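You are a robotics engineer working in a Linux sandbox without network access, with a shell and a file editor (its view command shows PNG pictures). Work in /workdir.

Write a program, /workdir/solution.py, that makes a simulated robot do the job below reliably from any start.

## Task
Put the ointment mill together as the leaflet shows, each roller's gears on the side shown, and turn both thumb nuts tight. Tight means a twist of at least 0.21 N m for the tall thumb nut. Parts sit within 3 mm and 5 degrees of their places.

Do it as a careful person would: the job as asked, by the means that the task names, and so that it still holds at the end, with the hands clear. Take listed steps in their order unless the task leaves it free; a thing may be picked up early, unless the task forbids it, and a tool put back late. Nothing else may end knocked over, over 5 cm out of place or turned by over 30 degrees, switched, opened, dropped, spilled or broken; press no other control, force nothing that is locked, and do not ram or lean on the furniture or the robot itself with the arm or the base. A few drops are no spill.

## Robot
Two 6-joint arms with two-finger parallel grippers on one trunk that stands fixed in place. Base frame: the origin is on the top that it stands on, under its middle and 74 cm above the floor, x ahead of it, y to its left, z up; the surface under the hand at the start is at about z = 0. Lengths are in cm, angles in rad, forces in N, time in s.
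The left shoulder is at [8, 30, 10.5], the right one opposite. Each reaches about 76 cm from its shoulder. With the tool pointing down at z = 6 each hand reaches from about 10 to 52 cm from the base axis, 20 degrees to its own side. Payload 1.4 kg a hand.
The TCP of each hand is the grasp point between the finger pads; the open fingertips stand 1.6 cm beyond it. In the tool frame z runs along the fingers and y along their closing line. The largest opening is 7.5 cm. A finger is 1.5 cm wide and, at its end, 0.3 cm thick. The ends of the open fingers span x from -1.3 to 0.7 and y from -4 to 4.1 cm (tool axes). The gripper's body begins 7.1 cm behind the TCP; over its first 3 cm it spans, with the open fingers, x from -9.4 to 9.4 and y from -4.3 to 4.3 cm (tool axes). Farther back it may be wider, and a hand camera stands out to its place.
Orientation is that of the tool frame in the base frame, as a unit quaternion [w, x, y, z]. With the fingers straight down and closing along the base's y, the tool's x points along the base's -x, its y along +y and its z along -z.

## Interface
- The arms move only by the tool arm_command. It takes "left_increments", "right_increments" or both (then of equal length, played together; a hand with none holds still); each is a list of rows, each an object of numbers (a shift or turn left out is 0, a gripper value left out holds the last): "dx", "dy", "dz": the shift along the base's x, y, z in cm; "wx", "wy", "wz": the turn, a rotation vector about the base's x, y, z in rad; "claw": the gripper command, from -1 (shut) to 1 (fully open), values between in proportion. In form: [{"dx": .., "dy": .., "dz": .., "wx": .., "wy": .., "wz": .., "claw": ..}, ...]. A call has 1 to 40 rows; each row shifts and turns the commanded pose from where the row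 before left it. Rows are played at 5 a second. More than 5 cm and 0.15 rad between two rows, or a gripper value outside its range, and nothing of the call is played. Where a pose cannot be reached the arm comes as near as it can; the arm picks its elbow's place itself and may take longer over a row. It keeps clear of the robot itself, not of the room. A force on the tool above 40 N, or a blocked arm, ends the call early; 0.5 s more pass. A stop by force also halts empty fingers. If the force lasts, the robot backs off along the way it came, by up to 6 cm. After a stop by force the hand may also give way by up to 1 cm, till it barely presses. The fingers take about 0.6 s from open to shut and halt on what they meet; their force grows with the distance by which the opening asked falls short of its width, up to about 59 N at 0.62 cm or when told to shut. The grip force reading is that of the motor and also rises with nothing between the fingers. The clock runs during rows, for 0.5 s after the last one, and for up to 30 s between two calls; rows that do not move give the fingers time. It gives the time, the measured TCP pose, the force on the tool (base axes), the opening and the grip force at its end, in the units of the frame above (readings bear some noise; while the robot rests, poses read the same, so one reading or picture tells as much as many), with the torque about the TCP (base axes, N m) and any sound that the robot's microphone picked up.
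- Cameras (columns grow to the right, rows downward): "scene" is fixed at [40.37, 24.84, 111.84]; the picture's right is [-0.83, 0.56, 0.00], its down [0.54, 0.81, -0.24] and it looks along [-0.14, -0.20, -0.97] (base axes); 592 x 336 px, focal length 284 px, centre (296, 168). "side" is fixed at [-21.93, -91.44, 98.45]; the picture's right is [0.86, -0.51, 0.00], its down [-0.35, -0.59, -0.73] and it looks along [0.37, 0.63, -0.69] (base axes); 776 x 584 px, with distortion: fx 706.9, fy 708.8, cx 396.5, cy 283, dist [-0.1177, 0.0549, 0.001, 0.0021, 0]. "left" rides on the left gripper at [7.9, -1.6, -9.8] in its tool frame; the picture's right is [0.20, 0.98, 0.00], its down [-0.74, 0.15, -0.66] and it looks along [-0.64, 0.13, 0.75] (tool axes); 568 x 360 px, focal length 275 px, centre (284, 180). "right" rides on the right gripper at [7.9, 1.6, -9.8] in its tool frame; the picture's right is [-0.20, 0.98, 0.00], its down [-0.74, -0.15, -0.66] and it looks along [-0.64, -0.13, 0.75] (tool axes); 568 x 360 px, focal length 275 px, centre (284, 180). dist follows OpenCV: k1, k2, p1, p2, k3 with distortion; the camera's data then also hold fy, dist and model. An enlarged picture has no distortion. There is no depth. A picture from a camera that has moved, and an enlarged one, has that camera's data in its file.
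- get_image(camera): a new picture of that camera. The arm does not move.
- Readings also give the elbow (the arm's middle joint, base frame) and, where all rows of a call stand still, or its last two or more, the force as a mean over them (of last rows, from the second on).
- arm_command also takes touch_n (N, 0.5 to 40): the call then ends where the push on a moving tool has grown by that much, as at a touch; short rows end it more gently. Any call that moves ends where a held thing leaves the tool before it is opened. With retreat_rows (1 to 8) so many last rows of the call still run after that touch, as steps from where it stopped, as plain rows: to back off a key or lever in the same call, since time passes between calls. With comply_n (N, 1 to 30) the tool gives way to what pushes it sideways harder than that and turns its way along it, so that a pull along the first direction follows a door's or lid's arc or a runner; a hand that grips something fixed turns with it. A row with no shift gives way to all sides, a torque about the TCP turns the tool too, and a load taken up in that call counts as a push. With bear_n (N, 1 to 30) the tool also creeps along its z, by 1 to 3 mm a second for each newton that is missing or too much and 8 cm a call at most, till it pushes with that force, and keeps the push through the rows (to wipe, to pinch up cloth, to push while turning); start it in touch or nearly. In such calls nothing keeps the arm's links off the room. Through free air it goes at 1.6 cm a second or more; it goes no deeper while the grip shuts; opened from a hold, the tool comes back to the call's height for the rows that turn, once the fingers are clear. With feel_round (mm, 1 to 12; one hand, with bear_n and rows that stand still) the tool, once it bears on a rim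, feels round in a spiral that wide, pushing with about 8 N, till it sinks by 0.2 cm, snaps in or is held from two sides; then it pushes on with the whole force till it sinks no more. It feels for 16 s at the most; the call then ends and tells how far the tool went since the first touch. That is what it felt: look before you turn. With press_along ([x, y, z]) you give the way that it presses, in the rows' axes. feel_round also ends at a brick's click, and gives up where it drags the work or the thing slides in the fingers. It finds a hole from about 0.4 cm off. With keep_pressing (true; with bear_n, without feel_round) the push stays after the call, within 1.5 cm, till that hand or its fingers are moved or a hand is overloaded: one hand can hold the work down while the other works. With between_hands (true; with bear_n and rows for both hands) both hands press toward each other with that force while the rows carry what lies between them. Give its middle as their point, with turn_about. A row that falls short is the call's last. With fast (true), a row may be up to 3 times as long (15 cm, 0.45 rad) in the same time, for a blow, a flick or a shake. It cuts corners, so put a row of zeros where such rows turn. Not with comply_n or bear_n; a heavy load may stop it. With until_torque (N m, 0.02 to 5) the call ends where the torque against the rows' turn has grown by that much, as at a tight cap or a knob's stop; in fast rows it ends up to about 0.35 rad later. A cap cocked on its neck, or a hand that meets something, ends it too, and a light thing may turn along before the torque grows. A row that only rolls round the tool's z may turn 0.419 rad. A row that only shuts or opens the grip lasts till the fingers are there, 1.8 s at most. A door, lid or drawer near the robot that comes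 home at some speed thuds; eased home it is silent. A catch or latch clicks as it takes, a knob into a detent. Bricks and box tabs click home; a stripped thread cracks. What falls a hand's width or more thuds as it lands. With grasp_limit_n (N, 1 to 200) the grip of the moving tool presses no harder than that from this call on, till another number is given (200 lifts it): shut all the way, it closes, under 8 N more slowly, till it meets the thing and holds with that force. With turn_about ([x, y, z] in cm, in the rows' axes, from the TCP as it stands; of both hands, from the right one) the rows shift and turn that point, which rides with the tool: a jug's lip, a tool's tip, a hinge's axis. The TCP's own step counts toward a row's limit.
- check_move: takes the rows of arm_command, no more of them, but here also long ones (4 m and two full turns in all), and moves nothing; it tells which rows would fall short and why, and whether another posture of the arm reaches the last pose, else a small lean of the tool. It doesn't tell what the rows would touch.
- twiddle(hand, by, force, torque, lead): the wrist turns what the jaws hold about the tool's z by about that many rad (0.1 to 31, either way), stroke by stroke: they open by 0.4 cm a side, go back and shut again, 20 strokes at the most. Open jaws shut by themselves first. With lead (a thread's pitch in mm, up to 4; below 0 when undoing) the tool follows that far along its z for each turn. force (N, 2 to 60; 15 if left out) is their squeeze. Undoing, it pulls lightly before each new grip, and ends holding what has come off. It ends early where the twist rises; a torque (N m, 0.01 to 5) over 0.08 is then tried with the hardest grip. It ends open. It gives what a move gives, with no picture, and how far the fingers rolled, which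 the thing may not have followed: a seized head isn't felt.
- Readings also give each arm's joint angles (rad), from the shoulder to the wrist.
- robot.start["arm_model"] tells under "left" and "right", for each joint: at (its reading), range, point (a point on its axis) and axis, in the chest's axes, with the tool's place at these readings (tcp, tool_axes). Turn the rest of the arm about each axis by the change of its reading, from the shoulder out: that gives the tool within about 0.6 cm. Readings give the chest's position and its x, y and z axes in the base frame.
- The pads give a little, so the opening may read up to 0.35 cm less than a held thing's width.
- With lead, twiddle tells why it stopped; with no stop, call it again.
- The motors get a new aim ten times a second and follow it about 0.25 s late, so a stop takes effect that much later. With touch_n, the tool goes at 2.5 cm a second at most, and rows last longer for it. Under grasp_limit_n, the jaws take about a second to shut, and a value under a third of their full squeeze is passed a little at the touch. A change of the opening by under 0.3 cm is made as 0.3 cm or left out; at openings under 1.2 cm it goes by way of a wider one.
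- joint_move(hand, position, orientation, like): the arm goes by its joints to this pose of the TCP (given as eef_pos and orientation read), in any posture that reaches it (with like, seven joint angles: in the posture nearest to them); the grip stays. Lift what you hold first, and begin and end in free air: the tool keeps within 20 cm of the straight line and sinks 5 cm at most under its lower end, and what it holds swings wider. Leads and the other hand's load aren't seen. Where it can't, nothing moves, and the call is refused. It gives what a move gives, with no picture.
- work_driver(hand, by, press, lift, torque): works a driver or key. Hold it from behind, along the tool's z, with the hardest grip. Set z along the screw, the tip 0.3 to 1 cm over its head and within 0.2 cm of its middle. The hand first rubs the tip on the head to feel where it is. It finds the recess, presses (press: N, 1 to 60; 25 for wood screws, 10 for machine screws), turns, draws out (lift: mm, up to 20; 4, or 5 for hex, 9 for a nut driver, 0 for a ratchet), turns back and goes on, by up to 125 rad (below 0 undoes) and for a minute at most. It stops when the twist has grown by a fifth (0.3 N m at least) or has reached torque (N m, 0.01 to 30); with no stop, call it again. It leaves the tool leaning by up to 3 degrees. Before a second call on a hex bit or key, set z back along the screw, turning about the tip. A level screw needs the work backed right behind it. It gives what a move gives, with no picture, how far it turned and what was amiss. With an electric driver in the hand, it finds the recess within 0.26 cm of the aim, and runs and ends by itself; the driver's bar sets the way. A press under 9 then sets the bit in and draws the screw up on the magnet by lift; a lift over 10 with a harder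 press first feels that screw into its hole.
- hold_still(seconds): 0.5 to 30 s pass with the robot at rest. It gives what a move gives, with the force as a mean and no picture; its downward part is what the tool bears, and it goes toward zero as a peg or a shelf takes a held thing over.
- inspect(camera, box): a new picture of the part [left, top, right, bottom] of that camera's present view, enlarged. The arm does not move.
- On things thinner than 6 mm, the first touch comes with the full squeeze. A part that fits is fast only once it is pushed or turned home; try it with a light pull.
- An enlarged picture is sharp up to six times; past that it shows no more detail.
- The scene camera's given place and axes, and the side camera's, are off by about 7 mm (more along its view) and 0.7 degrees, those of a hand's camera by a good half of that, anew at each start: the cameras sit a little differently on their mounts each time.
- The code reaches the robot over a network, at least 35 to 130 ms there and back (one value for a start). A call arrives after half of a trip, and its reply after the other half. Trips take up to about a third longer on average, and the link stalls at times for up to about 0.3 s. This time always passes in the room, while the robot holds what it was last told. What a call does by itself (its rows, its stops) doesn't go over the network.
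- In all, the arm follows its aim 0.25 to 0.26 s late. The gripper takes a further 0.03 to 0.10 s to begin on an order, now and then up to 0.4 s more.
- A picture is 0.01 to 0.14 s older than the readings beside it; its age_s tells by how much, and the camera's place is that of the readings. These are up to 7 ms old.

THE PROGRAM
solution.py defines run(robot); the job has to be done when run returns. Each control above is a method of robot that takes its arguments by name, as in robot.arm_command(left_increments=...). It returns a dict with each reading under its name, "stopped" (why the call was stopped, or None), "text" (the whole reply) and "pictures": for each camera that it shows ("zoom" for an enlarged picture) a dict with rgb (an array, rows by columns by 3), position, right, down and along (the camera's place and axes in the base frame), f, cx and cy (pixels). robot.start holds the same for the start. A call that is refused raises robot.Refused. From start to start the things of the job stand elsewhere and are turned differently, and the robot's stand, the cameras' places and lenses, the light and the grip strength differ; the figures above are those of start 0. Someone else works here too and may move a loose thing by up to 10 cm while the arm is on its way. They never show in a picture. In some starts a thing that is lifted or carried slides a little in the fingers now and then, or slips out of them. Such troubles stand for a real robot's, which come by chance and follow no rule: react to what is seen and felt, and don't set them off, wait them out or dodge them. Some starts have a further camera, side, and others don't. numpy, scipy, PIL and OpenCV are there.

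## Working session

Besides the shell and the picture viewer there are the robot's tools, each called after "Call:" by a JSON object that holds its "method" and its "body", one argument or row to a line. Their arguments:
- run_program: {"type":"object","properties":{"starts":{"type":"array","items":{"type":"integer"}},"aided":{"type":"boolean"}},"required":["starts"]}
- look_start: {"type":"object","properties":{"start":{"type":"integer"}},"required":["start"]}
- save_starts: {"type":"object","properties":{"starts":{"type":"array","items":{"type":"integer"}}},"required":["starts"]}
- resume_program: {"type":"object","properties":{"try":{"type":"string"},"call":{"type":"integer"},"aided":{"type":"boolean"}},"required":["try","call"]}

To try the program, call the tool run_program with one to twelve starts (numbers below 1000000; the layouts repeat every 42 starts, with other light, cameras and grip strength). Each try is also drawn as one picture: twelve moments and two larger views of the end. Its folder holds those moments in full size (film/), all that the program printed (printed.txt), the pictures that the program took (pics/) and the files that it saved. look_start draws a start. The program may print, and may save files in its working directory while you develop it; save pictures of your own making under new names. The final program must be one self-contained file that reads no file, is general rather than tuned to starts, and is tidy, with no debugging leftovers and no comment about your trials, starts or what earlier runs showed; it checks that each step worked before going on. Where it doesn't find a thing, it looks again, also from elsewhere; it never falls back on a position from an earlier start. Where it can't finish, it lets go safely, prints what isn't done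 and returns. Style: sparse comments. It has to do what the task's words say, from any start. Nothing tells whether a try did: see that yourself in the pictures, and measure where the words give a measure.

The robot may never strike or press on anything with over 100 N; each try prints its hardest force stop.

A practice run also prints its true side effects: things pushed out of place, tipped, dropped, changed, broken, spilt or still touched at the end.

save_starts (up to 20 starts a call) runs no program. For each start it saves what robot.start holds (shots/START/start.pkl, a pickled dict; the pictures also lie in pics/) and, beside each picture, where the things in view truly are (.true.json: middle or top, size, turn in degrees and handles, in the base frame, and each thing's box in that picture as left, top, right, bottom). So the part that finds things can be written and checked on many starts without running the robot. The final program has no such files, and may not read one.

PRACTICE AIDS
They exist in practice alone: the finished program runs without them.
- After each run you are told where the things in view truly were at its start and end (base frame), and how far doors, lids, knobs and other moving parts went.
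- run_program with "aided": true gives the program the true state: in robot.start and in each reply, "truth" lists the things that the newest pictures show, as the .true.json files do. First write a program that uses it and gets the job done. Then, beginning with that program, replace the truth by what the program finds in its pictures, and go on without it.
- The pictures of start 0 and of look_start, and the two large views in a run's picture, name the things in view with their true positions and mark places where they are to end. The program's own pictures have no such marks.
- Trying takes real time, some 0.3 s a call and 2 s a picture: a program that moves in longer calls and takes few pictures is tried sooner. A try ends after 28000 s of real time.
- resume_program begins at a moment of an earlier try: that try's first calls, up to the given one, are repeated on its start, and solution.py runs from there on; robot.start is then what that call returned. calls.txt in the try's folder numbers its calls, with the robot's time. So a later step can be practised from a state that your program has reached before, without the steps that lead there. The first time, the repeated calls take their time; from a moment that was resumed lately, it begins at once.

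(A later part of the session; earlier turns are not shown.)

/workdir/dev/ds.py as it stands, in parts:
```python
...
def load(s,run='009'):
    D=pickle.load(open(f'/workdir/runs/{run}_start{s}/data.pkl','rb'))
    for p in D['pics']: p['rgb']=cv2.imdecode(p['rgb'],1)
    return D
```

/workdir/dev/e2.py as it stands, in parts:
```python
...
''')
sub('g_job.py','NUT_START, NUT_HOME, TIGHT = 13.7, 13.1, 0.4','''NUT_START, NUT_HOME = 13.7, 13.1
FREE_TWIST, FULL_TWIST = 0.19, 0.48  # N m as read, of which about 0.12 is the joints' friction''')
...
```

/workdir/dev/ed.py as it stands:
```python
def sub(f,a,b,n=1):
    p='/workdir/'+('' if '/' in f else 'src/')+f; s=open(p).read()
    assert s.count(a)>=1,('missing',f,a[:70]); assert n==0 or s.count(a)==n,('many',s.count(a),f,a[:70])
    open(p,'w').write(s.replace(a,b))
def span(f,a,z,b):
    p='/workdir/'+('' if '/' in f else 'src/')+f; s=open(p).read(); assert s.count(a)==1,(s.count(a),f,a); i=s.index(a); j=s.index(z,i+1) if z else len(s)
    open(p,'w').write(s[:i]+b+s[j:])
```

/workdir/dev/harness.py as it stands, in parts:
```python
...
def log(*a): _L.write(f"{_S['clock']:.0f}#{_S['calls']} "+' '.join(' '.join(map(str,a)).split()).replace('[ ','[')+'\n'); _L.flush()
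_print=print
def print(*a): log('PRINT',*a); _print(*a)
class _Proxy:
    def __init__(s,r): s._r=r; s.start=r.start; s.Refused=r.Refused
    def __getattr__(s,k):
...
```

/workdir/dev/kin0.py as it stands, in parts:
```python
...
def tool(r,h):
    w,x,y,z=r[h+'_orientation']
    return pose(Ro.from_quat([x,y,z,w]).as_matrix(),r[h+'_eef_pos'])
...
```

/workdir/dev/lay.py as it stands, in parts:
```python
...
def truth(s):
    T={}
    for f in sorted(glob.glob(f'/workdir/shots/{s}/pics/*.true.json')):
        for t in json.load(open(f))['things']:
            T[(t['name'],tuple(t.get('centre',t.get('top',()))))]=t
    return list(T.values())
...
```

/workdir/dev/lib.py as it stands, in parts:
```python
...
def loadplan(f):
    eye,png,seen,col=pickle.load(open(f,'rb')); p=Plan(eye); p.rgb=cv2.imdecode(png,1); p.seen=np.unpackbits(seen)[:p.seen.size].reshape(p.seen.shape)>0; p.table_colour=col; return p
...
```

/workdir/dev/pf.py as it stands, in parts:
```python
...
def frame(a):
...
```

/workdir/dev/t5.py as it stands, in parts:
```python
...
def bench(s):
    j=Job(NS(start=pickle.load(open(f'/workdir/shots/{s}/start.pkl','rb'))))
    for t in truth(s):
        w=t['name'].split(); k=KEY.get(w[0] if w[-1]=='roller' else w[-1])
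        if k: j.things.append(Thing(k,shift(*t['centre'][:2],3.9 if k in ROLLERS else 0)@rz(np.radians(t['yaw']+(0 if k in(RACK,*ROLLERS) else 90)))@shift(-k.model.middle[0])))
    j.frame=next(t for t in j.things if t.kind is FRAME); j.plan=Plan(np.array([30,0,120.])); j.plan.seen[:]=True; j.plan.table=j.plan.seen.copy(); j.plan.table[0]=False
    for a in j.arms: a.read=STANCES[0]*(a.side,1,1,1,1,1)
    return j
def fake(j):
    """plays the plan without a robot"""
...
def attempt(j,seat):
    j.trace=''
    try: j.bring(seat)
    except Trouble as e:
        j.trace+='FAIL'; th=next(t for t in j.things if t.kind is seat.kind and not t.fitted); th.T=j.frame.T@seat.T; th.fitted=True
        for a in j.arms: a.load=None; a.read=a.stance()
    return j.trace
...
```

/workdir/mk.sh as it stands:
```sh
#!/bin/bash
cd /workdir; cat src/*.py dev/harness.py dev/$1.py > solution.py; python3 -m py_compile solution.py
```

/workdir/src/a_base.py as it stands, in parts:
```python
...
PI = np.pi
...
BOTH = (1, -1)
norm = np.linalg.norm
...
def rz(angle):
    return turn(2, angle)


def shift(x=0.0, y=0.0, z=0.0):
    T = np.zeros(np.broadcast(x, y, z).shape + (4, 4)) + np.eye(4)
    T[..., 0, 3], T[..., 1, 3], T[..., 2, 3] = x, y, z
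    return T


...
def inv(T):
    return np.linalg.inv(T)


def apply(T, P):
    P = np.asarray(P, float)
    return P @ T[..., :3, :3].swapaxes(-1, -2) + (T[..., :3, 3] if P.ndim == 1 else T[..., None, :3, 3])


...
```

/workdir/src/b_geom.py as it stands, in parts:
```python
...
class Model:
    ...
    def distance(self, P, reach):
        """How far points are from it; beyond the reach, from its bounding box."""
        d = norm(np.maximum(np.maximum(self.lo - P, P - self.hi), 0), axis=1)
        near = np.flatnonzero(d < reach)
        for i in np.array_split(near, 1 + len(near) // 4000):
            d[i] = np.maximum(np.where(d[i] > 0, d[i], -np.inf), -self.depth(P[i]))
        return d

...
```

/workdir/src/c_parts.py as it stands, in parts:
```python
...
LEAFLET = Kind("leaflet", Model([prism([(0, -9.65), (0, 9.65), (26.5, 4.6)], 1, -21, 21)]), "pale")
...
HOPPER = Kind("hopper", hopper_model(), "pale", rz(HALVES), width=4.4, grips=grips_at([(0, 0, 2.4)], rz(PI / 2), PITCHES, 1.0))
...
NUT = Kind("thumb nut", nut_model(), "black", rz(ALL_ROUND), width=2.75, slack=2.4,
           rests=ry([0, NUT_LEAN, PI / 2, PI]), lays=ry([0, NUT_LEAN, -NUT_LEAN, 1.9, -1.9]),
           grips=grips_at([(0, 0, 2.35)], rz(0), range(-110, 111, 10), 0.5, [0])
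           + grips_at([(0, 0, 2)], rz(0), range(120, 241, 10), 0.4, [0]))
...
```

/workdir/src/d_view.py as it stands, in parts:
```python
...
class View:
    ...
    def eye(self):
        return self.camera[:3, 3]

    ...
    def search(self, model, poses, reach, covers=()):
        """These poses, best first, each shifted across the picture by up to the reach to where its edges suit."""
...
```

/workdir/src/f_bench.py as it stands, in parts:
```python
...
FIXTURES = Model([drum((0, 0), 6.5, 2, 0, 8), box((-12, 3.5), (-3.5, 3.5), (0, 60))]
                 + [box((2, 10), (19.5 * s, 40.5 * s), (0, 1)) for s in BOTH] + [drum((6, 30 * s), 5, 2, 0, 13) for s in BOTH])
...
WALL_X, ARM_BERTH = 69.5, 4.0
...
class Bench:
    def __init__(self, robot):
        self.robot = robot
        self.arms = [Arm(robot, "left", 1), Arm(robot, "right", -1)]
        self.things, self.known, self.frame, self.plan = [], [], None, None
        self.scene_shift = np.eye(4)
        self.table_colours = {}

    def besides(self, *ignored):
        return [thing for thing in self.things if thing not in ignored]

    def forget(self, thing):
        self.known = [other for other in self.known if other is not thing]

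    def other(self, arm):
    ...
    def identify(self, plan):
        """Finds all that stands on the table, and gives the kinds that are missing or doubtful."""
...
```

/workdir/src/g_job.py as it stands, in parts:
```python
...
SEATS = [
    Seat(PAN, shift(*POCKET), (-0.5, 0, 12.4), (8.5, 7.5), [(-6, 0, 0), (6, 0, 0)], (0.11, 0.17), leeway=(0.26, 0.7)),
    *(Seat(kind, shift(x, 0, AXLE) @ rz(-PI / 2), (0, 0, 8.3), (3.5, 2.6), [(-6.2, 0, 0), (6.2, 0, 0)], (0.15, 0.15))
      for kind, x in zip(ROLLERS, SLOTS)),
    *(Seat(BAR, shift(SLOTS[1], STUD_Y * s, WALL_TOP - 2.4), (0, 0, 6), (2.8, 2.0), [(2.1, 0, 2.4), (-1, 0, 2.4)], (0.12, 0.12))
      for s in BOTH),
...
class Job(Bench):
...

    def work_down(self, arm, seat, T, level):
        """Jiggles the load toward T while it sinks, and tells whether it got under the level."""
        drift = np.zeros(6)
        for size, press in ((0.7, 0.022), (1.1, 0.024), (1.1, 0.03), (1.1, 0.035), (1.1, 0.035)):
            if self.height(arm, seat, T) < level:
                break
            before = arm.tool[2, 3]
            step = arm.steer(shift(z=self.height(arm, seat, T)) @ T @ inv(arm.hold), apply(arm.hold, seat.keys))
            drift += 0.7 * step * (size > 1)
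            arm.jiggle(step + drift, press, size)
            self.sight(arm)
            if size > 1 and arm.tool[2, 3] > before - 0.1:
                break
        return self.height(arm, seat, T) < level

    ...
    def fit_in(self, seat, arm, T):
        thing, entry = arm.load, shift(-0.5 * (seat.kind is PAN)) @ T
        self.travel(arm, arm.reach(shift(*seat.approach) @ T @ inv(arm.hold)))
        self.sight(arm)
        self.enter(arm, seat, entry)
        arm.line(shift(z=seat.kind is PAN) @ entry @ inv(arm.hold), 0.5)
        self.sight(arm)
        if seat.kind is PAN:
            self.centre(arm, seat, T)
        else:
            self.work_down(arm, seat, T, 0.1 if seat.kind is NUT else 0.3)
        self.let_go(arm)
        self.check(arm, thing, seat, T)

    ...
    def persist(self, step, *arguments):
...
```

```bash
cd /workdir; cat > /tmp/w.py <<'E'
import pickle,sys,numpy as np
np.set_printoptions(precision=3,suppress=True,linewidth=200)
W=pickle.load(open(sys.argv[1]+'/wr.pkl','rb')); a,b=map(float,sys.argv[2:4])
for w in W:
    if a<w['t']<b: print(f"{w['t']:.0f}",w['who'],w['after'],'step',None if w['step'] is None else np.round(np.array(w['step'])*1e3).astype(int),'got',np.round((w['after']-w['before'])*1e3).astype(int))
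E
python3 /tmp/w.py runs/034_start311 1370 1392; grep "calib\|MOVE chute" runs/034_start311/log.txt
```

```text
1373 pulse [ 0.675 -0.579  2.361  0.903 -0.362 -0.563] step [-44  18   0 -16  39  27] got [-25  23  -1 -14  26  17]
1374 pulse [ 0.669 -0.577  2.359  0.905 -0.353 -0.551] step [-25   0   0   0  20  18] got [-6  2 -2  2 10 12]
1375 pulse [ 0.679 -0.577  2.36   0.904 -0.361 -0.549] step [-9  0  0  0  0  4] got [11  0  1 -1 -8  2]
1376 pulse [ 0.663 -0.578  2.36   0.906 -0.347 -0.543] step [-30   0   0   0  19   5] got [-16  -1   0   2  13   7]
1377 pulse [ 0.671 -0.577  2.359  0.906 -0.355 -0.557] step [-9  0  0  0  0 -7] got [  8   1   0   0  -8 -15]
1379 pulse [ 0.672 -0.577  2.359  0.906 -0.359 -0.553] step [-10   0   0   0   0   6] got [ 1  0 -1  0 -4  4]
1382 pulse [ 0.687 -0.579  2.36   0.904 -0.362 -0.55 ] step [-5  0  0  0  0  4] got [14 -3  2 -2 -3  4]
1383 pulse [ 0.679 -0.576  2.359  0.906 -0.352 -0.549] step [-31   0   0   0  16   4] got [-8  3 -1  2 10  1]
1384 pulse [ 0.675 -0.578  2.36   0.905 -0.352 -0.548] step [-18   0   0   0   0   0] got [-4 -2  1 -2  0  0]
1385 pulse [ 0.677 -0.578  2.36   0.904 -0.356 -0.55 ] step [-13   0   0   0   0   0] got [ 2  0  0 -1 -4 -1]
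1386 pulse [ 0.677 -0.579  2.36   0.904 -0.356 -0.55 ] step [-12   0   0   0   0   0] got [0 0 0 0 0 0]
1388 pulse [ 0.681 -0.578  2.359  0.905 -0.357 -0.55 ] step [-13   0   0   0   0   0] got [ 4  1 -1  1 -1  0]
1389 pulse [ 0.686 -0.58   2.36   0.905 -0.362 -0.555] step [-16   0   0   0   0   0] got [ 5 -2  1 -1 -5 -5]
1390 pulse [ 0.673 -0.579  2.359  0.906 -0.349 -0.548] step [-30   0   0   0  15   9] got [-13   1  -1   1  13   8]
137#56 calib [-4. 0. -2. -50. 25. -17.] [-0.4 0.21 -0.09 -1.49 -6.79 -1.71]
137#56 calib [-10. -4. -13. -45. 16. -15.] [0.19 -0.09 -0.69 -3.95 -3.87 -2.09]
1330#742 MOVE chute right grip [-0.2 -5.1 6.1] [0.49 0.2 -0.85] from [45.2 -61.8 0. ] tilt 0 to [24.8 -14.8 3. ] 1.0 fit_in
1991#1193 MOVE chute right grip [-0.2 4.9 6.1] [0.5 -0. -0.87] from [30. -33.7 0. ] tilt 0 to [24.8 -14.8 3. ] 1.0 fit_in
```

```bash
cd /workdir; W=130 ./lg 34 308 "MOVE hopper" "grips|fit v.* \? " | ./fl | sed -n 10,62p | grep -v "fit v"
```

```text
651 claw (0,) 4.32 [0. -0.02 -0. ]
653 follow r 6 [29.1 -36.6 6.7] w 4.32
654 load [-2.31 -42.38 3.86] TRUE [-2. -42.6 6.3] yaw 120 tilt 0 
663 follow r 30 [35.2 5. 17.7] w 4.32
664 load [4.37 -0.33 14.78] TRUE [4.4 -0.3 16.6] yaw -91 tilt 2 
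666 follow r 3 [35.1 4.9 15.5] w 4.32
667 load [4.51 -0.13 12.59] TRUE [4.5 -0.1 14.4] yaw -90 tilt 1 
669 trim {} [-0.06 -0.08 -0.31] -> [0.15 0.2 0.11] 1
670 trim {'coast': True} [0.09 0.15 0.71] -> [-0.07 0.02 0.63] 1
672 load [4.64 0.01 12.94] TRUE [4.5 0. 14.8] yaw -90 tilt 1 
672 trim {} [0.05 0.05 0.04] -> [0.05 0.05 0.04] 0
672 trim {'coast': True} [-0. -0. 0.64] -> [-0. -0. 0.64] 0
674 dip 1.38 [0.11 0.1 -1.44]
675 load [4.66 0.05 11.5 ] TRUE [4.6 0.1 13.4] yaw -90 tilt 1 
678 follow r 2 [35.2 5.2 14.3] w 4.32
679 load [4.69 0.14 11.38] TRUE [4.7 0.1 13.2] yaw -90 tilt 0 
688 jiggle [0.02 0.7 ] [0.02 0.04 -0.09] [3 0 0 5 -10 -1]
689 load [4.75 0.13 11.34] TRUE [4.7 0.1 13.2] yaw -90 tilt 1 
698 jiggle [0.02 1.1 ] [-0.02 0.01 -0.01] [-1 0 0 11 0 -4]
699 load [4.73 0.13 11.34] TRUE [4.7 0.1 13.2] yaw -90 tilt 0 
701 claw (np.float64(6.4),) 6.42 [0.03 -0.02 -0.2 ]
704 follow r 7 [35.3 4. 19.1] w 6.42
712 follow r 16 [32.4 0.8 26.8] w 6.42
716 follow r 9 [38.2 -2.7 25. ] w 6.42
717 CHECK hopper False looks 3 TRUE [4.7 0.1 13.2] yaw -90 tilt 0 
717 MOVE hopper left grip [0. -0.2 2.9] [0. 0.34 -0.94] from [35.2 5.6 11.4] tilt 1 to [35.1 5.5 10.7] 1.0 fit_in
726 follow r 35 [-4.2 -53.3 25. ] w 6.42
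736 follow l 38 [35. 6.6 19.1] w 3.35
738 claw (np.float64(7.5),) 7.49 [0. 0. 0.]
742 follow l 3 [35.2 6.4 17.3] w 7.49
746 follow l 4 [35.2 6. 14.3] w 7.49
750 trim {} [0.02 0.25 0.02] -> [-0.05 0.12 0.03] 1
752 claw (0,) 4.32 [0. -0.01 0. ]
754 follow l 6 [35.1 5.9 18.8] w 4.32
755 load [4.56 0.12 15.9 ] TRUE [4.6 0.2 17.6] yaw -90 tilt 0 
757 follow l 2 [35.1 5.9 18.1] w 4.32
758 load [4.62 0.24 15.15] TRUE [4.6 0.2 16.9] yaw -90 tilt 0 
```

```bash
cd /workdir; cat > dev/a14.py <<'E'
import re,glob,sys
key=sys.argv[1]; z0=float(sys.argv[2])
for r in sys.argv[3:]:
  for f in sorted(glob.glob(f'runs/{r}_*/log.txt')):
    on=False
    for l in open(f):
        if 'MOVE '+key in l and 'fit_in' in l: on=True; out=[]; op=''; arm=l.split(key)[1].split()[0][0]
        if not on: continue
        for k in('dip','jiggle','follow','trim'):
            if f' {k} ' in l: op=k[0]
        m=re.search(r' load \[(.*?)\] TRUE \[(.*?)\]',l)
        if m:
            p=list(map(float,m[1].split())); t=list(map(float,m[2].split()))
            if p[2]-z0<float(sys.argv[0] and 1.55) and abs(p[1])<8 and -9<p[0]<9: out.append(f"{op}{p[2]-z0:.2f}({t[0]:.1f},{t[1]:.1f})")
        if 'CHECK '+key in l: on=False; print(f[5:8],f.split('start')[1][:3],arm,' '.join(out)[-130:],'F' if 'False' in l else '')
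E
python3 dev/a14.py hopper 10.7 027 029 034
```

```text
027 145 r d0.70(4.6,0.0) f0.40(4.6,0.0) j0.30(4.6,0.0) j0.10(4.6,0.1) 
027 146 r d0.37(4.7,0.0) f0.11(4.6,0.0) 
027 147 r d0.79(4.6,0.1) f0.74(4.7,0.1) j0.71(4.7,0.1) j0.17(4.6,0.1) 
027 148 r d0.90(4.6,0.0) f0.66(4.7,0.1) j0.62(4.7,0.1) j0.12(4.7,0.0) 
027 149 r d0.88(4.6,0.1) f0.10(4.6,0.0) 
027 150 r d0.97(4.7,-0.1) f0.50(4.7,0.0) j0.08(4.7,0.1) 
027 151 r d0.68(4.6,0.1) f0.14(4.6,-0.1) 
027 153 r d0.98(4.7,0.0) f0.10(4.6,-0.1) 
027 154 r d0.82(4.6,0.1) f0.57(4.6,0.1) j0.18(4.7,0.0) 
027 155 r d0.69(4.7,0.0) f0.17(4.5,0.1) 
027 156 r d1.08(4.5,0.1) d0.76(4.5,0.1) f0.66(4.5,0.1) j0.13(4.7,0.1) 
029 176 r d0.83(4.6,-0.1) f0.11(4.5,0.0) 
029 180 r d0.97(4.6,-0.1) f0.09(4.7,0.0) 
029 199 r j0.51(4.6,0.1) f0.17(4.6,0.0) 
029 200 r d0.95(4.6,0.0) f0.12(4.5,0.0) 
029 201 r d1.15(4.7,0.1) d0.88(4.7,0.1) f0.07(4.6,0.0) 
029 202 r d0.93(4.7,0.1) f0.14(4.6,-0.1) 
029 203 l d0.90(4.7,0.0) f0.08(4.6,0.0) 
029 204 r d0.76(4.7,0.0) f0.13(4.5,-0.1) 
029 205 r d0.83(4.7,-0.1) f0.14(4.7,0.1) 
029 207 l j0.95(4.6,0.1) f0.67(4.6,0.1) j0.69(4.6,0.1) j0.69(4.6,0.0) F
029 207 l d1.04(4.6,0.0) f0.19(4.5,0.0) 
029 208 r d0.64(4.7,0.1) f0.73(4.7,0.1) j0.64(4.7,0.1) j0.11(4.6,0.1) 
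029 209 r d1.12(4.6,0.0) d0.69(4.6,0.0) f0.04(4.5,0.1) 
034 300 r d0.94(4.6,-0.1) d0.45(4.6,-0.1) f0.11(4.6,0.1) 
034 301 r d0.62(4.7,0.0) f0.08(4.6,0.0) 
034 302 r d0.87(4.6,0.1) f0.74(4.7,0.1) j0.54(4.7,0.1) j0.57(4.7,0.1) 
034 303 r d1.05(4.6,0.0) d0.42(4.6,0.1) f0.11(4.5,0.1) 
034 304 l d0.85(4.6,0.0) f0.19(4.5,0.1) 
034 305 r d0.92(4.6,0.0) f0.76(4.7,0.1) j0.73(4.6,0.1) j0.80(4.6,0.1) F
034 305 r d0.86(4.7,0.1) f0.80(4.7,0.1) j0.79(4.7,0.1) j0.83(4.7,0.1) F
034 305 r d0.86(4.7,0.1) f0.63(4.7,0.1) j0.60(4.7,0.1) j0.60(4.6,0.1) F
034 305 l d0.93(4.7,0.0) f0.14(4.6,0.0) 
034 306 r d1.07(4.7,0.0) d0.69(4.7,0.1) f0.67(4.7,0.1) j0.62(4.7,0.1) j0.10(4.7,0.1) 
034 307 l d0.73(4.6,0.0) f0.17(4.6,-0.1) 
034 308 r d0.80(4.6,0.1) f0.68(4.7,0.1) j0.64(4.7,0.1) j0.64(4.7,0.1) F
034 308 l d0.73(4.6,-0.1) f0.65(4.6,-0.1) j0.06(4.7,-0.1) 
034 309 r d0.79(4.7,0.0) f0.63(4.7,0.0) j0.14(4.5,-0.1) 
034 310 l d0.71(4.7,0.0) f0.63(4.7,-0.1) j0.14(4.6,-0.1) 
034 311 r d0.73(4.6,-0.1) f0.09(4.6,-0.1) 
```

```bash
cd /workdir; awk -F'#' '$1>1570 && $1<1690' runs/034_start307/log.txt | grep "TWIST\|claw (0\|TROUB\|fit v\|CHECK\|trim" | ./fl | cut -c1-110 | head -40; echo;  awk -F'#' '$1>1960 && $1<2065' runs/034_start305/log.txt | grep "TWIST\|claw (0\|TROUB\|fit v\|CHECK" | ./fl | cut -c1-110
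```

```text
1571 fit v161 thumb nut q83 n74 p94 [0.01 0.05 -0.05] [0 0 0]
1579 trim {} [-0.29 -0.14 0.35] -> [-0.06 0.09 -0.05] 6
1580 claw (0,) 2.69 [0.06 -0.14 -0.13]
1581 TWIST False 1 0.1 z 13.22 TRUE [4.6 -6.3 14.7] yaw -101 t
1594 fit v162 thumb nut q85 n74 p95 [0.01 -0.02 -0.07] [0 -1 0]
1605 trim {} [-0.33 -0.05 0.21] -> [-0.32 0.39 -0.69] 8
1611 claw (0,) 3.15 [0.25 -0.13 0.05]
1611 TROUBLE the fingers missed the thumb nut
1641 fit v164 ? q76 n163 [0.19 -0.24 0.07] [2 -4 0]
1649 fit v165 thumb nut q85 n74 p94 [-0.1 0.3 0.07] [-1 -1 0]
1652 trim {} [-0.03 -0.33 0.58] -> [0.01 -0.02 -0.07] 2
1653 claw (0,) 2.6 [-0.06 0.2 -0.03]
1654 TWIST False 1 0.13 z 13.24 TRUE [4.6 -6.3 14.7] yaw 127 ti
1668 fit v166 thumb nut q85 n74 p93 [-0.02 0.2 -0.01] [-1 -1 0]
1672 trim {} [0.02 -0.32 0.54] -> [-0.03 -0.01 -0.08] 3
1673 claw (0,) 2.65 [-0.01 0.17 0.01]
1674 TWIST True 1 0.74 z 13.24 TRUE [4.6 -6.3 14.6] yaw 30 til
1680 fit v167 thumb nut q83 n75 p93 [0.09 0.09 0.02] [-2 2 0]
1680 trim {} [-0.05 -0.11 0.14] -> [-0.05 -0.11 0.14] 0
1682 claw (0,) 2.69 [0.04 0.15 -0.01]
1683 TWIST True 1 0.63 z 13.25 TRUE [4.6 -6.3 14.6] yaw 30 til
1689 CHECKPOINT 9 cpu 183

1961 claw (0,) 2.59 [-0.07 0. -0.01]
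1962 TWIST False 1 0.08 z 13.20 TRUE [4.6 -6.2 14.7] yaw -164 t
1976 fit v214 thumb nut q76 n75 p98 [-0.01 -0. -0.1 ] [2 -1 0]
1979 claw (0,) 2.69 [-0.14 0.04 -0.01]
1984 TWIST False 5 0.19 z 13.20 TRUE [4.6 -6.2 14.6] yaw 109 ti
1988 TROUBLE the right arm stopped: stopped in row 13 (right hand): the held thing left the tool; the commande
1995 fit v215 thumb nut q77 n75 p98 [-0.02 -0.04 -0.09] [2 -1 0]
1998 claw (0,) 2.69 [0.08 0.05 0.01]
2004 TWIST False 6 0.16 z 13.20 TRUE [4.6 -6.2 14.6] yaw 108 ti
2008 TROUBLE the right arm stopped: stopped in row 13 (right hand): the held thing left the tool; the commande
2015 fit v216 thumb nut q81 n75 p98 [-0.01 0.06 -0.07] [1 -1 0]
2017 claw (0,) 2.69 [0.06 -0.11 -0.03]
2022 TWIST False 5 0.19 z 13.20 TRUE [4.6 -6.2 14.6] yaw 107 ti
2027 TROUBLE the right arm stopped: stopped in row 14 (right hand): the held thing left the tool; the commande
2034 fit v217 thumb nut q78 n75 p98 [0.01 -0.02 -0.09] [1 0 0]
2038 claw (0,) 2.69 [-0.07 0.02 0.02]
2039 TWIST True 1 0.49 z 13.20 TRUE [4.6 -6.2 14.6] yaw 106 ti
2046 fit v218 thumb nut q84 n75 p85 [0.1 -0.11 -0.08] [0 0 0]
2048 claw (0,) 2.62 [0.05 -0.05 0.01]
2049 TWIST True 1 0.49 z 13.20 TRUE [4.6 -6.2 14.6] yaw 106 ti
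2055 CHECKPOINT 9 cpu 230
2061 fit v219 chute q87 n184 p99 [-0.42 -0.41 0.01] [-10 -5 -6]
```

```bash
cd /workdir; cat > dev/a15.py <<'E'
import pickle,glob,sys,numpy as np
for r in sys.argv[1:]:
  for f in sorted(glob.glob(f'runs/{r}_*/wr.pkl')):
    W=pickle.load(open(f,'rb')); seq=[]; cur=[]
    for w in W:
        if w['who']=='withstands': cur.append(w['M'][2])
        elif cur: seq.append(cur); cur=[]
    free=[c[0] for c in seq if len(c)==1 and c[0]<.19]
    print(f[5:8],f.split('start')[1][:3],'free %.2f..%.2f |'%(min(free,default=0),max(free,default=0)),' | '.join(' '.join(str(int(round(x*100))) for x in c) for c in seq if max(c)>=.19))
E
python3 dev/a15.py 027 029 034 | cut -c1-190
```

```text
027 145 free 0.06..0.18 | 34 35 33 34 37 34 40 47 51 | 54 | 81 | 78
027 146 free 0.07..0.16 | 48 | 50 | 49 | 36 35 30 39 53
027 147 free 0.07..0.15 | 46 44 48 | 60 | 54 | 28 25 21 35 51
027 148 free 0.06..0.14 | 80 | 63 | 28 28 32 32 37 35 41 45 41 50 | 52
027 149 free 0.07..0.14 | 45 58 | 64 | 19 | 64 | 56
027 150 free 0.05..0.14 | 69 | 48 | 52 | 68
027 151 free 0.08..0.18 | 20 13 | 20 16 | 19 | 42 43 39 51 | 50 | 57 | 90
027 152 free 0.00..0.00 | 
027 153 free 0.06..0.17 | 39 41 31 23 35 59 | 38 69 | 49 | 22 38 44 50
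027 154 free 0.08..0.17 | 30 30 35 29 38 41 48 | 31 47 51 | 32 22 31 46 48 | 41 59
027 155 free 0.07..0.14 | 49 | 39 49 | 27 22 19 | 24 19 | 27 23 20 34 45 59 | 81
027 156 free 0.07..0.17 | 62 | 78 | 51 | 34 25 33 57
029 176 free 0.09..0.16 | 38 41 44 44 52 | 57 | 50 | 58
029 180 free 0.04..0.14 | 41 33 27 55 | 66 | 43 52 | 63
029 199 free 0.07..0.15 | 44 44 44 47 50 | 55 | 37 41 50 | 56
029 200 free 0.06..0.16 | 62 | 67 | 61 | 70
029 201 free 0.09..0.18 | 37 36 20 51 | 54 | 31 25 21 33 33 34 38 44 43 48 | 53
029 202 free 0.09..0.18 | 36 41 48 | 51 | 20 1 | 34 33 34 38 40 48 | 53
029 203 free 0.05..0.16 | 51 | 39 27 45 55 | 38 40 39 45 41 49 | 53
029 204 free 0.06..0.17 | 48 | 46 55 | 34 38 44 43 45 49 | 52
029 205 free 0.06..0.14 | 26 33 37 35 30 44 48 | 30 48 | 74 | 67
029 207 free 0.07..0.17 | 30 33 34 39 39 43 48 | 55 | 46 49 | 65
029 208 free 0.05..0.15 | 82 | 69 | 55 | 65
029 209 free 0.07..0.16 | 26 29 18 | 53 | 49 | 22 20 20 20 34 31 31 33 40 37 43 42 49 | 52
034 300 free 0.05..0.13 | 27 25 23 29 29 30 32 36 30 36 38 34 39 42 46 41 | 76 | 63 | 44 59 | 69
034 301 free 0.07..0.15 | 28 41 38 44 44 49 | 38 50 | 65 | 66
034 302 free 0.07..0.16 | 29 19 | 30 21 19 | 33 31 24 16 | 33 29 19 | 36 30 26 21 24 49 | 23 52
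034 303 free 0.07..0.17 | 64 | 70 | 39 45 46 46 53 | 51
034 304 free 0.07..0.16 | 80 | 80 | 51 | 57
034 305 free 0.08..0.15 | 29 30 30 34 39 33 41 43 50 | 54 | 39 39 26 20 19 | 45 41 33 30 21 16 | 43 35 27 27 19 | 49 | 49
034 306 free 0.06..0.13 | 32 39 40 46 40 30 50 | 50 | 46 44 33 28 19 | 50 | 24 27 35 50
034 307 free 0.08..0.17 | 53 | 61 | 74 | 63
034 308 free 0.09..0.17 | 28 28 24 31 37 40 31 44 49 | 25 34 45 52 | 26 29 27 33 34 33 40 40 43 45 52 | 49
034 309 free 0.04..0.15 | 20 36 55 | 70 | 49 | 37 44 57
034 310 free 0.06..0.15 | 27 34 33 35 37 43 43 50 | 56 | 60 | 68
034 311 free 0.07..0.17 | 52 | 33 43 53 | 27 33 34 35 38 42 42 44 49 | 54
```

```bash
cd /workdir; cp -r src dev/src_034; grep -n "WALL_X" src/*.py; cat dev/lay.py | head -20; python3 - <<'E'
import sys; sys.path.insert(0,'dev')
import glob,json,numpy as np,os
from lay import truth
for s in range(42):
    if not os.path.exists(f'shots/{s}'): continue
    T=truth(s); o=[]
    for t in T:
        if 'leaflet' in t['name']: o.append(f"leaf {t['centre'][0]:.1f}+{t['size'][1]/2:.1f} y{t['yaw']:.0f}")
        if 'tub' in t['name']: o.append(f"tub {t['centre'][0]:.1f}+{t['size'][0]/2:.1f}")
    print(s,*o,end=' | ')
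E
```

```text
src/f_bench.py:6:WALL_X, ARM_BERTH = 69.5, 4.0
src/f_bench.py:55:        room = np.minimum(P[..., 2], WALL_X - P[..., 0])
import json,glob,pickle,numpy as np
def truth(s):
    T={}
    for f in sorted(glob.glob(f'/workdir/shots/{s}/pics/*.true.json')):
        for t in json.load(open(f))['things']:
            T[(t['name'],tuple(t.get('centre',t.get('top',()))))]=t
    return list(T.values())
if __name__=='__main__':
  for s in range(44):
    d=pickle.load(open(f'shots/{s}/start.pkl','rb'))
    print('==',s,[(c,p['rgb'].shape[:2],p['f'],np.round(p['position']).tolist()) for c,p in d['pictures'].items()])
    print('   '+'; '.join(f"{t['name'].replace(' geared roller','').replace('ointment mill ','').replace('roller draining ','').replace('tall thumb ','').replace('bearing ','')} {t['centre'][0]:.0f},{t['centre'][1]:.0f} {t['yaw']:.0f}" for t in truth(s)))
0 leaf 65.1+9.7 y-89 | 1 leaf 66.3+9.7 y-90 | 2 leaf 66.3+9.7 y-90 | 3 leaf 66.6+9.7 y-91 | 4 leaf 65.3+9.7 y-93 | 5 leaf 64.9+9.7 y-87 | 6 leaf 65.7+9.7 y-90 tub 69.9+5.6 | 7 leaf 66.3+9.7 y-90 | 8 | 9 leaf 63.8+9.7 y-87 tub 69.9+5.6 | 10 leaf 65.7+9.7 y-90 | 11 leaf 62.9+9.7 y-95 tub 69.9+5.6 | 12 leaf 66.3+9.7 y-90 | 13 leaf 61.0+9.7 y-90 | 14 leaf 66.9+9.7 y-91 | 15 tub 69.9+5.6 | 16 | 17 leaf 66.3+9.7 y-90 tub 69.9+5.6 | 18 leaf 66.3+9.7 y-90 | 19 tub 69.9+5.6 leaf 61.1+9.7 y-88 | 20 leaf 58.2+9.7 y-98 | 21 leaf 64.8+9.7 y-88 | 22 leaf 62.3+9.7 y-97 | 23 leaf 67.0+9.7 y-90 tub 69.9+5.6 | 24 | 25 | 26 leaf 66.3+9.7 y-90 tub 69.9+5.6 | 27 leaf 64.2+9.7 y-86 | 28 leaf 66.3+9.7 y-90 tub 69.9+5.6 | 29 leaf 66.6+9.7 y-91 tub 69.9+5.6 | 30 leaf 63.6+9.7 y-94 | 31 leaf 56.9+9.7 y-88 | 32 leaf 65.2+9.7 y-89 | 33 | 34 leaf 64.0+9.7 y-92 | 35 | 36 leaf 60.4+9.7 y-88 | 37 leaf 61.6+9.7 y-93 | 38 | 39 leaf 64.9+9.7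 y-92 | 40 leaf 62.8+9.7 y-87 | 41 leaf 66.3+9.7 y-90 tub 69.9+5.6 | 
```

```bash
cd /workdir/dev; cat > e1.py <<'E'
from ed import *
sub('f_bench.py','WALL_X - P[..., 0])','self.wall - P[..., 0])')
sub('f_bench.py','''        self.table_colours = {}

''','''        self.table_colours = {}

    @property
    def wall(self):
        """How far ahead there is room for sure: the leaflet stands before the wall."""
        return max([WALL_X] + [apply(t.T, t.model.corners)[:, 0].max() - 1 for t in self.things if t.kind is LEAFLET])

''')
E
python3 e1.py; cat > t9.py <<'E'
# planner feasibility after a thing has been moved by up to 10 cm
src=open('/workdir/dev/t5.py').read().split("if __name__")[0]; exec(src)
R=np.random.default_rng(int(sys.argv[1])); N=int(sys.argv[2]); far=float(sys.argv[3])
done=0
while done<N:
    s=int(R.integers(42)); j=fake(bench(s))
    k=int(R.choice([0,4,5,6,7,8,9])); seat=SEATS[k]
    if sum(t.kind is seat.kind for t in j.things)<1+(k in(4,5,7,8)): continue
    for se in SEATS[:k]:
        th=next((t for t in j.things if t.kind is se.kind and not t.fitted),None)
        if th: th.T=j.frame.T@se.T; th.fitted=True
    th=next(t for t in j.things if t.kind is seat.kind and not t.fitted)
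    a=R.uniform(-PI,PI); d=R.uniform(5,10); p=th.T[:3,3]+d*np.array([np.cos(a),np.sin(a),0]); yaw=np.arctan2(th.T[1,0],th.T[0,0])+R.normal(0,.3)
    rest=th.kind.rests[1] if th.kind is NUT and R.random()<.4 else th.kind.rests[0]
    th.T=shift(*p)@rz(yaw)@rest; P=apply(th.T,th.model.skin)
    if min(norm(p[:2]-(6,30*x)) for x in BOTH)<far: continue
    if min(m.distance(apply(inv(T),P),3).min() for m,T in [(t.model,t.T) for t in j.besides(th)]+[(FIXTURES,np.eye(4))])<1 or P[:,0].min()<0 or P[:,0].max()>74: continue
    done+=1; T0=th.T; r=attempt(j,seat)
    print('F' if 'FAIL' in r else 'o',s,th.kind.name,T0[:2,3].round(),'R%.0f'%min(norm(p[:2]-(6,30*x)) for x in BOTH),'yaw%.0f'%np.degrees(yaw),'lying'*int(T0[2,2]<.9),r,flush=True)
E
export OMP_NUM_THREADS=1; (timeout 500 python3 t9.py 1 150 0 > /tmp/o1 2>&1 &) ; timeout 500 python3 t9.py 2 150 0 > /tmp/o2 2>&1; sleep 20; cat /tmp/o1 /tmp/o2 | cut -c1 | sort | uniq -c; grep -h "^F" /tmp/o1 /tmp/o2
```

```text
      2 F
    297 o
F 3 thumb nut [15. 27.] R9 yaw135 lying FAIL
F 33 thumb nut [62. 57.] R62 yaw125 lying FAIL
```

```bash
cd /workdir/dev; cat > e1.py <<'E'
from ed import *
sub('g_job.py','def work_down(self, arm, seat, T, level):','def work_down(self, arm, seat, T, level, patient=False):')
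sub('g_job.py','if size > 1 and arm.tool[2, 3] > before - 0.1:','if size > 1 and arm.tool[2, 3] > before - 0.1 and not patient:')
sub('g_job.py','self.work_down(arm, seat, T, 0.1 if seat.kind is NUT else 0.3)','self.work_down(arm, seat, T, 0.1 if seat.kind is NUT else 0.3, patient=seat.kind is HOPPER)')
E
python3 e1.py; cat > x8.py <<'E'
def main(robot,b):
    b=Job(robot); b.persist(b.prepare)
    for seat in SEATS[4:6]: b.persist(b.install,seat)
    for i in range(5):
        b.tried.clear(); b.persist(b.install,SEATS[6]); b.placed[SEATS[6]].fitted=i==4
    log('DONE')
E
cd ..; python3 dev/a14.py "bearing bar" 9.1 034 | cut -c1-120 | grep " j"; python3 dev/a14.py "chute" 3 034 029| cut -c1-120 | grep " j"; grep "CHECKPOINT 8" runs/034_start302/log.txt; ./mk.sh x2
```

```text
034 303 r f0.48(2.5,-6.3) j0.01(2.5,-6.2) 
034 304 r j0.45(2.5,-6.3) j0.03(2.6,-6.2) 
034 301 r d0.92(-6.9,0.0) d0.56(-6.9,0.0) f0.33(-6.8,-0.1) j0.21(-6.9,-0.1) 
034 308 l d0.76(-6.8,0.0) d0.34(-6.8,-0.1) f0.50(-6.9,0.0) j0.17(-6.9,0.0) 
034 309 r d1.19(-6.7,0.0) d0.84(-6.7,0.0) j0.28(-6.7,0.0) f0.10(-6.8,-0.1) 
029 201 l j1.17(-6.7,0.0) j0.67(-6.7,-0.1) f0.15(-6.8,0.1) 
029 207 l d0.92(-7.0,-0.1) d0.59(-7.0,-0.1) f0.27(-6.9,-0.1) j0.24(-6.8,0.0) 
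1294#695 CHECKPOINT 8 cpu 154
```

```bash
cd /workdir/dev; cat > e1.py <<'E'
from ed import *
sub('g_job.py','''        else:
            self.work_down(arm, seat, T, 0.1 if seat.kind is NUT else 0.3, patient=seat.kind is HOPPER)''','''        elif seat.kind is NUT:
            self.work_down(arm, seat, T, 0.1)
        else:
            self.work_down(arm, seat, T, 0.3, patient=True)''')
E
python3 e1.py; cd ..; ./mk.sh x2
```

```text
(no output)
```

Call:
{"method": "resume_program", "body": {
  "try": "034_start302",
  "call": 695,
  "aided": true
}}

```text
start 302: the program ran to its end; ended at 1744 s after 243 calls; force stops 0; side effects: none; picture: runs/035_start302/film.png
truly, at the start (base frame, cm): drip pan middle [14.5, -8.0, 0.9], turned -75.0 degrees; outlet chute middle [47.2, -10.7, 3.3], turned -75.0 degrees; feed hopper middle [24.9, -30.3, 1.9], turned 46.0 degrees; bearing bar middle [58.5, -34.8, 1.8], turned -129.0 degrees; bearing bar middle [40.2, -27.3, 1.8], turned -128.0 degrees; red geared roller middle [34.2, 33.7, 3.9], turned -1.0 degrees; yellow geared roller middle [33.3, 41.2, 3.9], turned -1.0 degrees; green geared roller middle [33.2, 26.2, 3.9], turned -1.0 degrees; tall thumb nut middle [58.8, 40.3, 1.5], turned 29.0 degrees; tall thumb nut middle [45.0, 48.2, 1.5], turned 179.0 degrees; roller draining rack middle [33.3, 36.2, 2.3], turned -1.0 degrees; batch label box middle [69.9, -48.0, 2.5], turned -102.0 degrees; ointment mill frame middle [30.4, 10.0, 7.2], turned -90.0 degrees
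truly, at the end (base frame, cm): drip pan middle [32.7, 10.0, 3.9], turned 91.0 degrees; outlet chute middle [47.2, -10.7, 3.3], turned -75.0 degrees; feed hopper middle [35.0, 10.1, 12.6], turned 90.0 degrees; bearing bar middle [33.0, 16.3, 10.9], turned -90.0 degrees; bearing bar middle [32.9, 3.7, 10.9], turned -90.0 degrees; red geared roller middle [37.1, 9.1, 8.5], turned -90.0 degrees; yellow geared roller middle [33.0, 9.9, 8.5], turned -90.0 degrees; green geared roller middle [28.7, 9.9, 8.5], turned -90.0 degrees; tall thumb nut middle [67.7, 36.5, 1.3], turned -55.0 degrees; tall thumb nut middle [35.0, 16.2, 14.6], turned 100.0 degrees; roller draining rack middle [33.3, 36.2, 2.3], turned -1.0 degrees; ointment mill frame middle [30.4, 10.0, 7.2], turned -90.0 degrees
d.name} from where it lies")
<run_path>.Trouble: no hand can bring the thumb nut from where it lies
```

```bash
cd /workdir; grep "identify\|grips" runs/035_start302/log.txt | sed 's/frame.*chute//' | cut -c1-170 | head -12; cat > /tmp/t.py <<'E'
src=open('/workdir/dev/t5.py').read().split("if __name__")[0]; exec(src)
import io
j=fake(bench(302%42))
p=loadplan('/workdir/runs/035_start302/'+sorted(f for f in __import__('os').listdir('/workdir/runs/035_start302') if f.startswith('plan'))[0])
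j.things=[]; j.known=[]; j.identify(p)
for t in j.things: print(t.kind.name,t.T[:3,3],t.T[:3,2])
print(j.wall)
E
OMP_NUM_THREADS=1 python3 /tmp/t.py
```

```text
1296#696 grips left [35]
1296#696 grips right []
1296#696 grips left [2 3 4 5 6 7 8 9 13 14 15 16]
1296#696 grips right [1 2 3 4 5 6 7 8 14 15 16 17]
1312#706 identify v148 1s missing [] [0.3 0.5]0 thumb nut[7.6 -4.3]10 other thing@[68.9 69.1]45
1312#706 grips left []
1312#706 grips right []
1312#706 grips left [2 3 4 5 6 7 8 9 13 14 15 16]
1312#706 grips right [1 2 3 4 5 6 7 8 14 15 16 17]
1312#712 identify v149 1s missing [] [0.3 0.5]0 thumb nut[8.7 -3.2]28 other thing@[69. 68.9]45
1326#719 identify v150 1s missing [] [0.3 0.5]0 thumb nut[8.6 -3.4]28 other thing@[69. 68.9]45
1340#728 identify v151 1s missing [] [0.3 0.5]0 thumb nut[8.6 -3.4]28 other thing@[69. 68.9]45
leaflet [64.98 10.01 -0.  ] [0. 0. 1.]
rack [33.56 36.57 -0.  ] [0. 0. 1.]
red roller [38.94  9.86  2.9 ] [-0.    0.03  1.  ]
yellow roller [34.9   9.69  2.31] [0.   0.04 1.  ]
chute [ 47.38 -10.27  -0.  ] [-0.  0.  1.]
thumb nut [66.36 36.03 -0.  ] [-0.  0.  1.]
bearing bar [36.08  3.52  0.  ] [0. 0. 1.]
bearing bar [34.84 16.48 -0.  ] [ 0. -0.  1.]
other thing [26.6  10.46  0.  ] [0. 0. 1.]
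other thing [68.85 69.1   0.  ] [0. 0. 1.]
74.81335827292831
```

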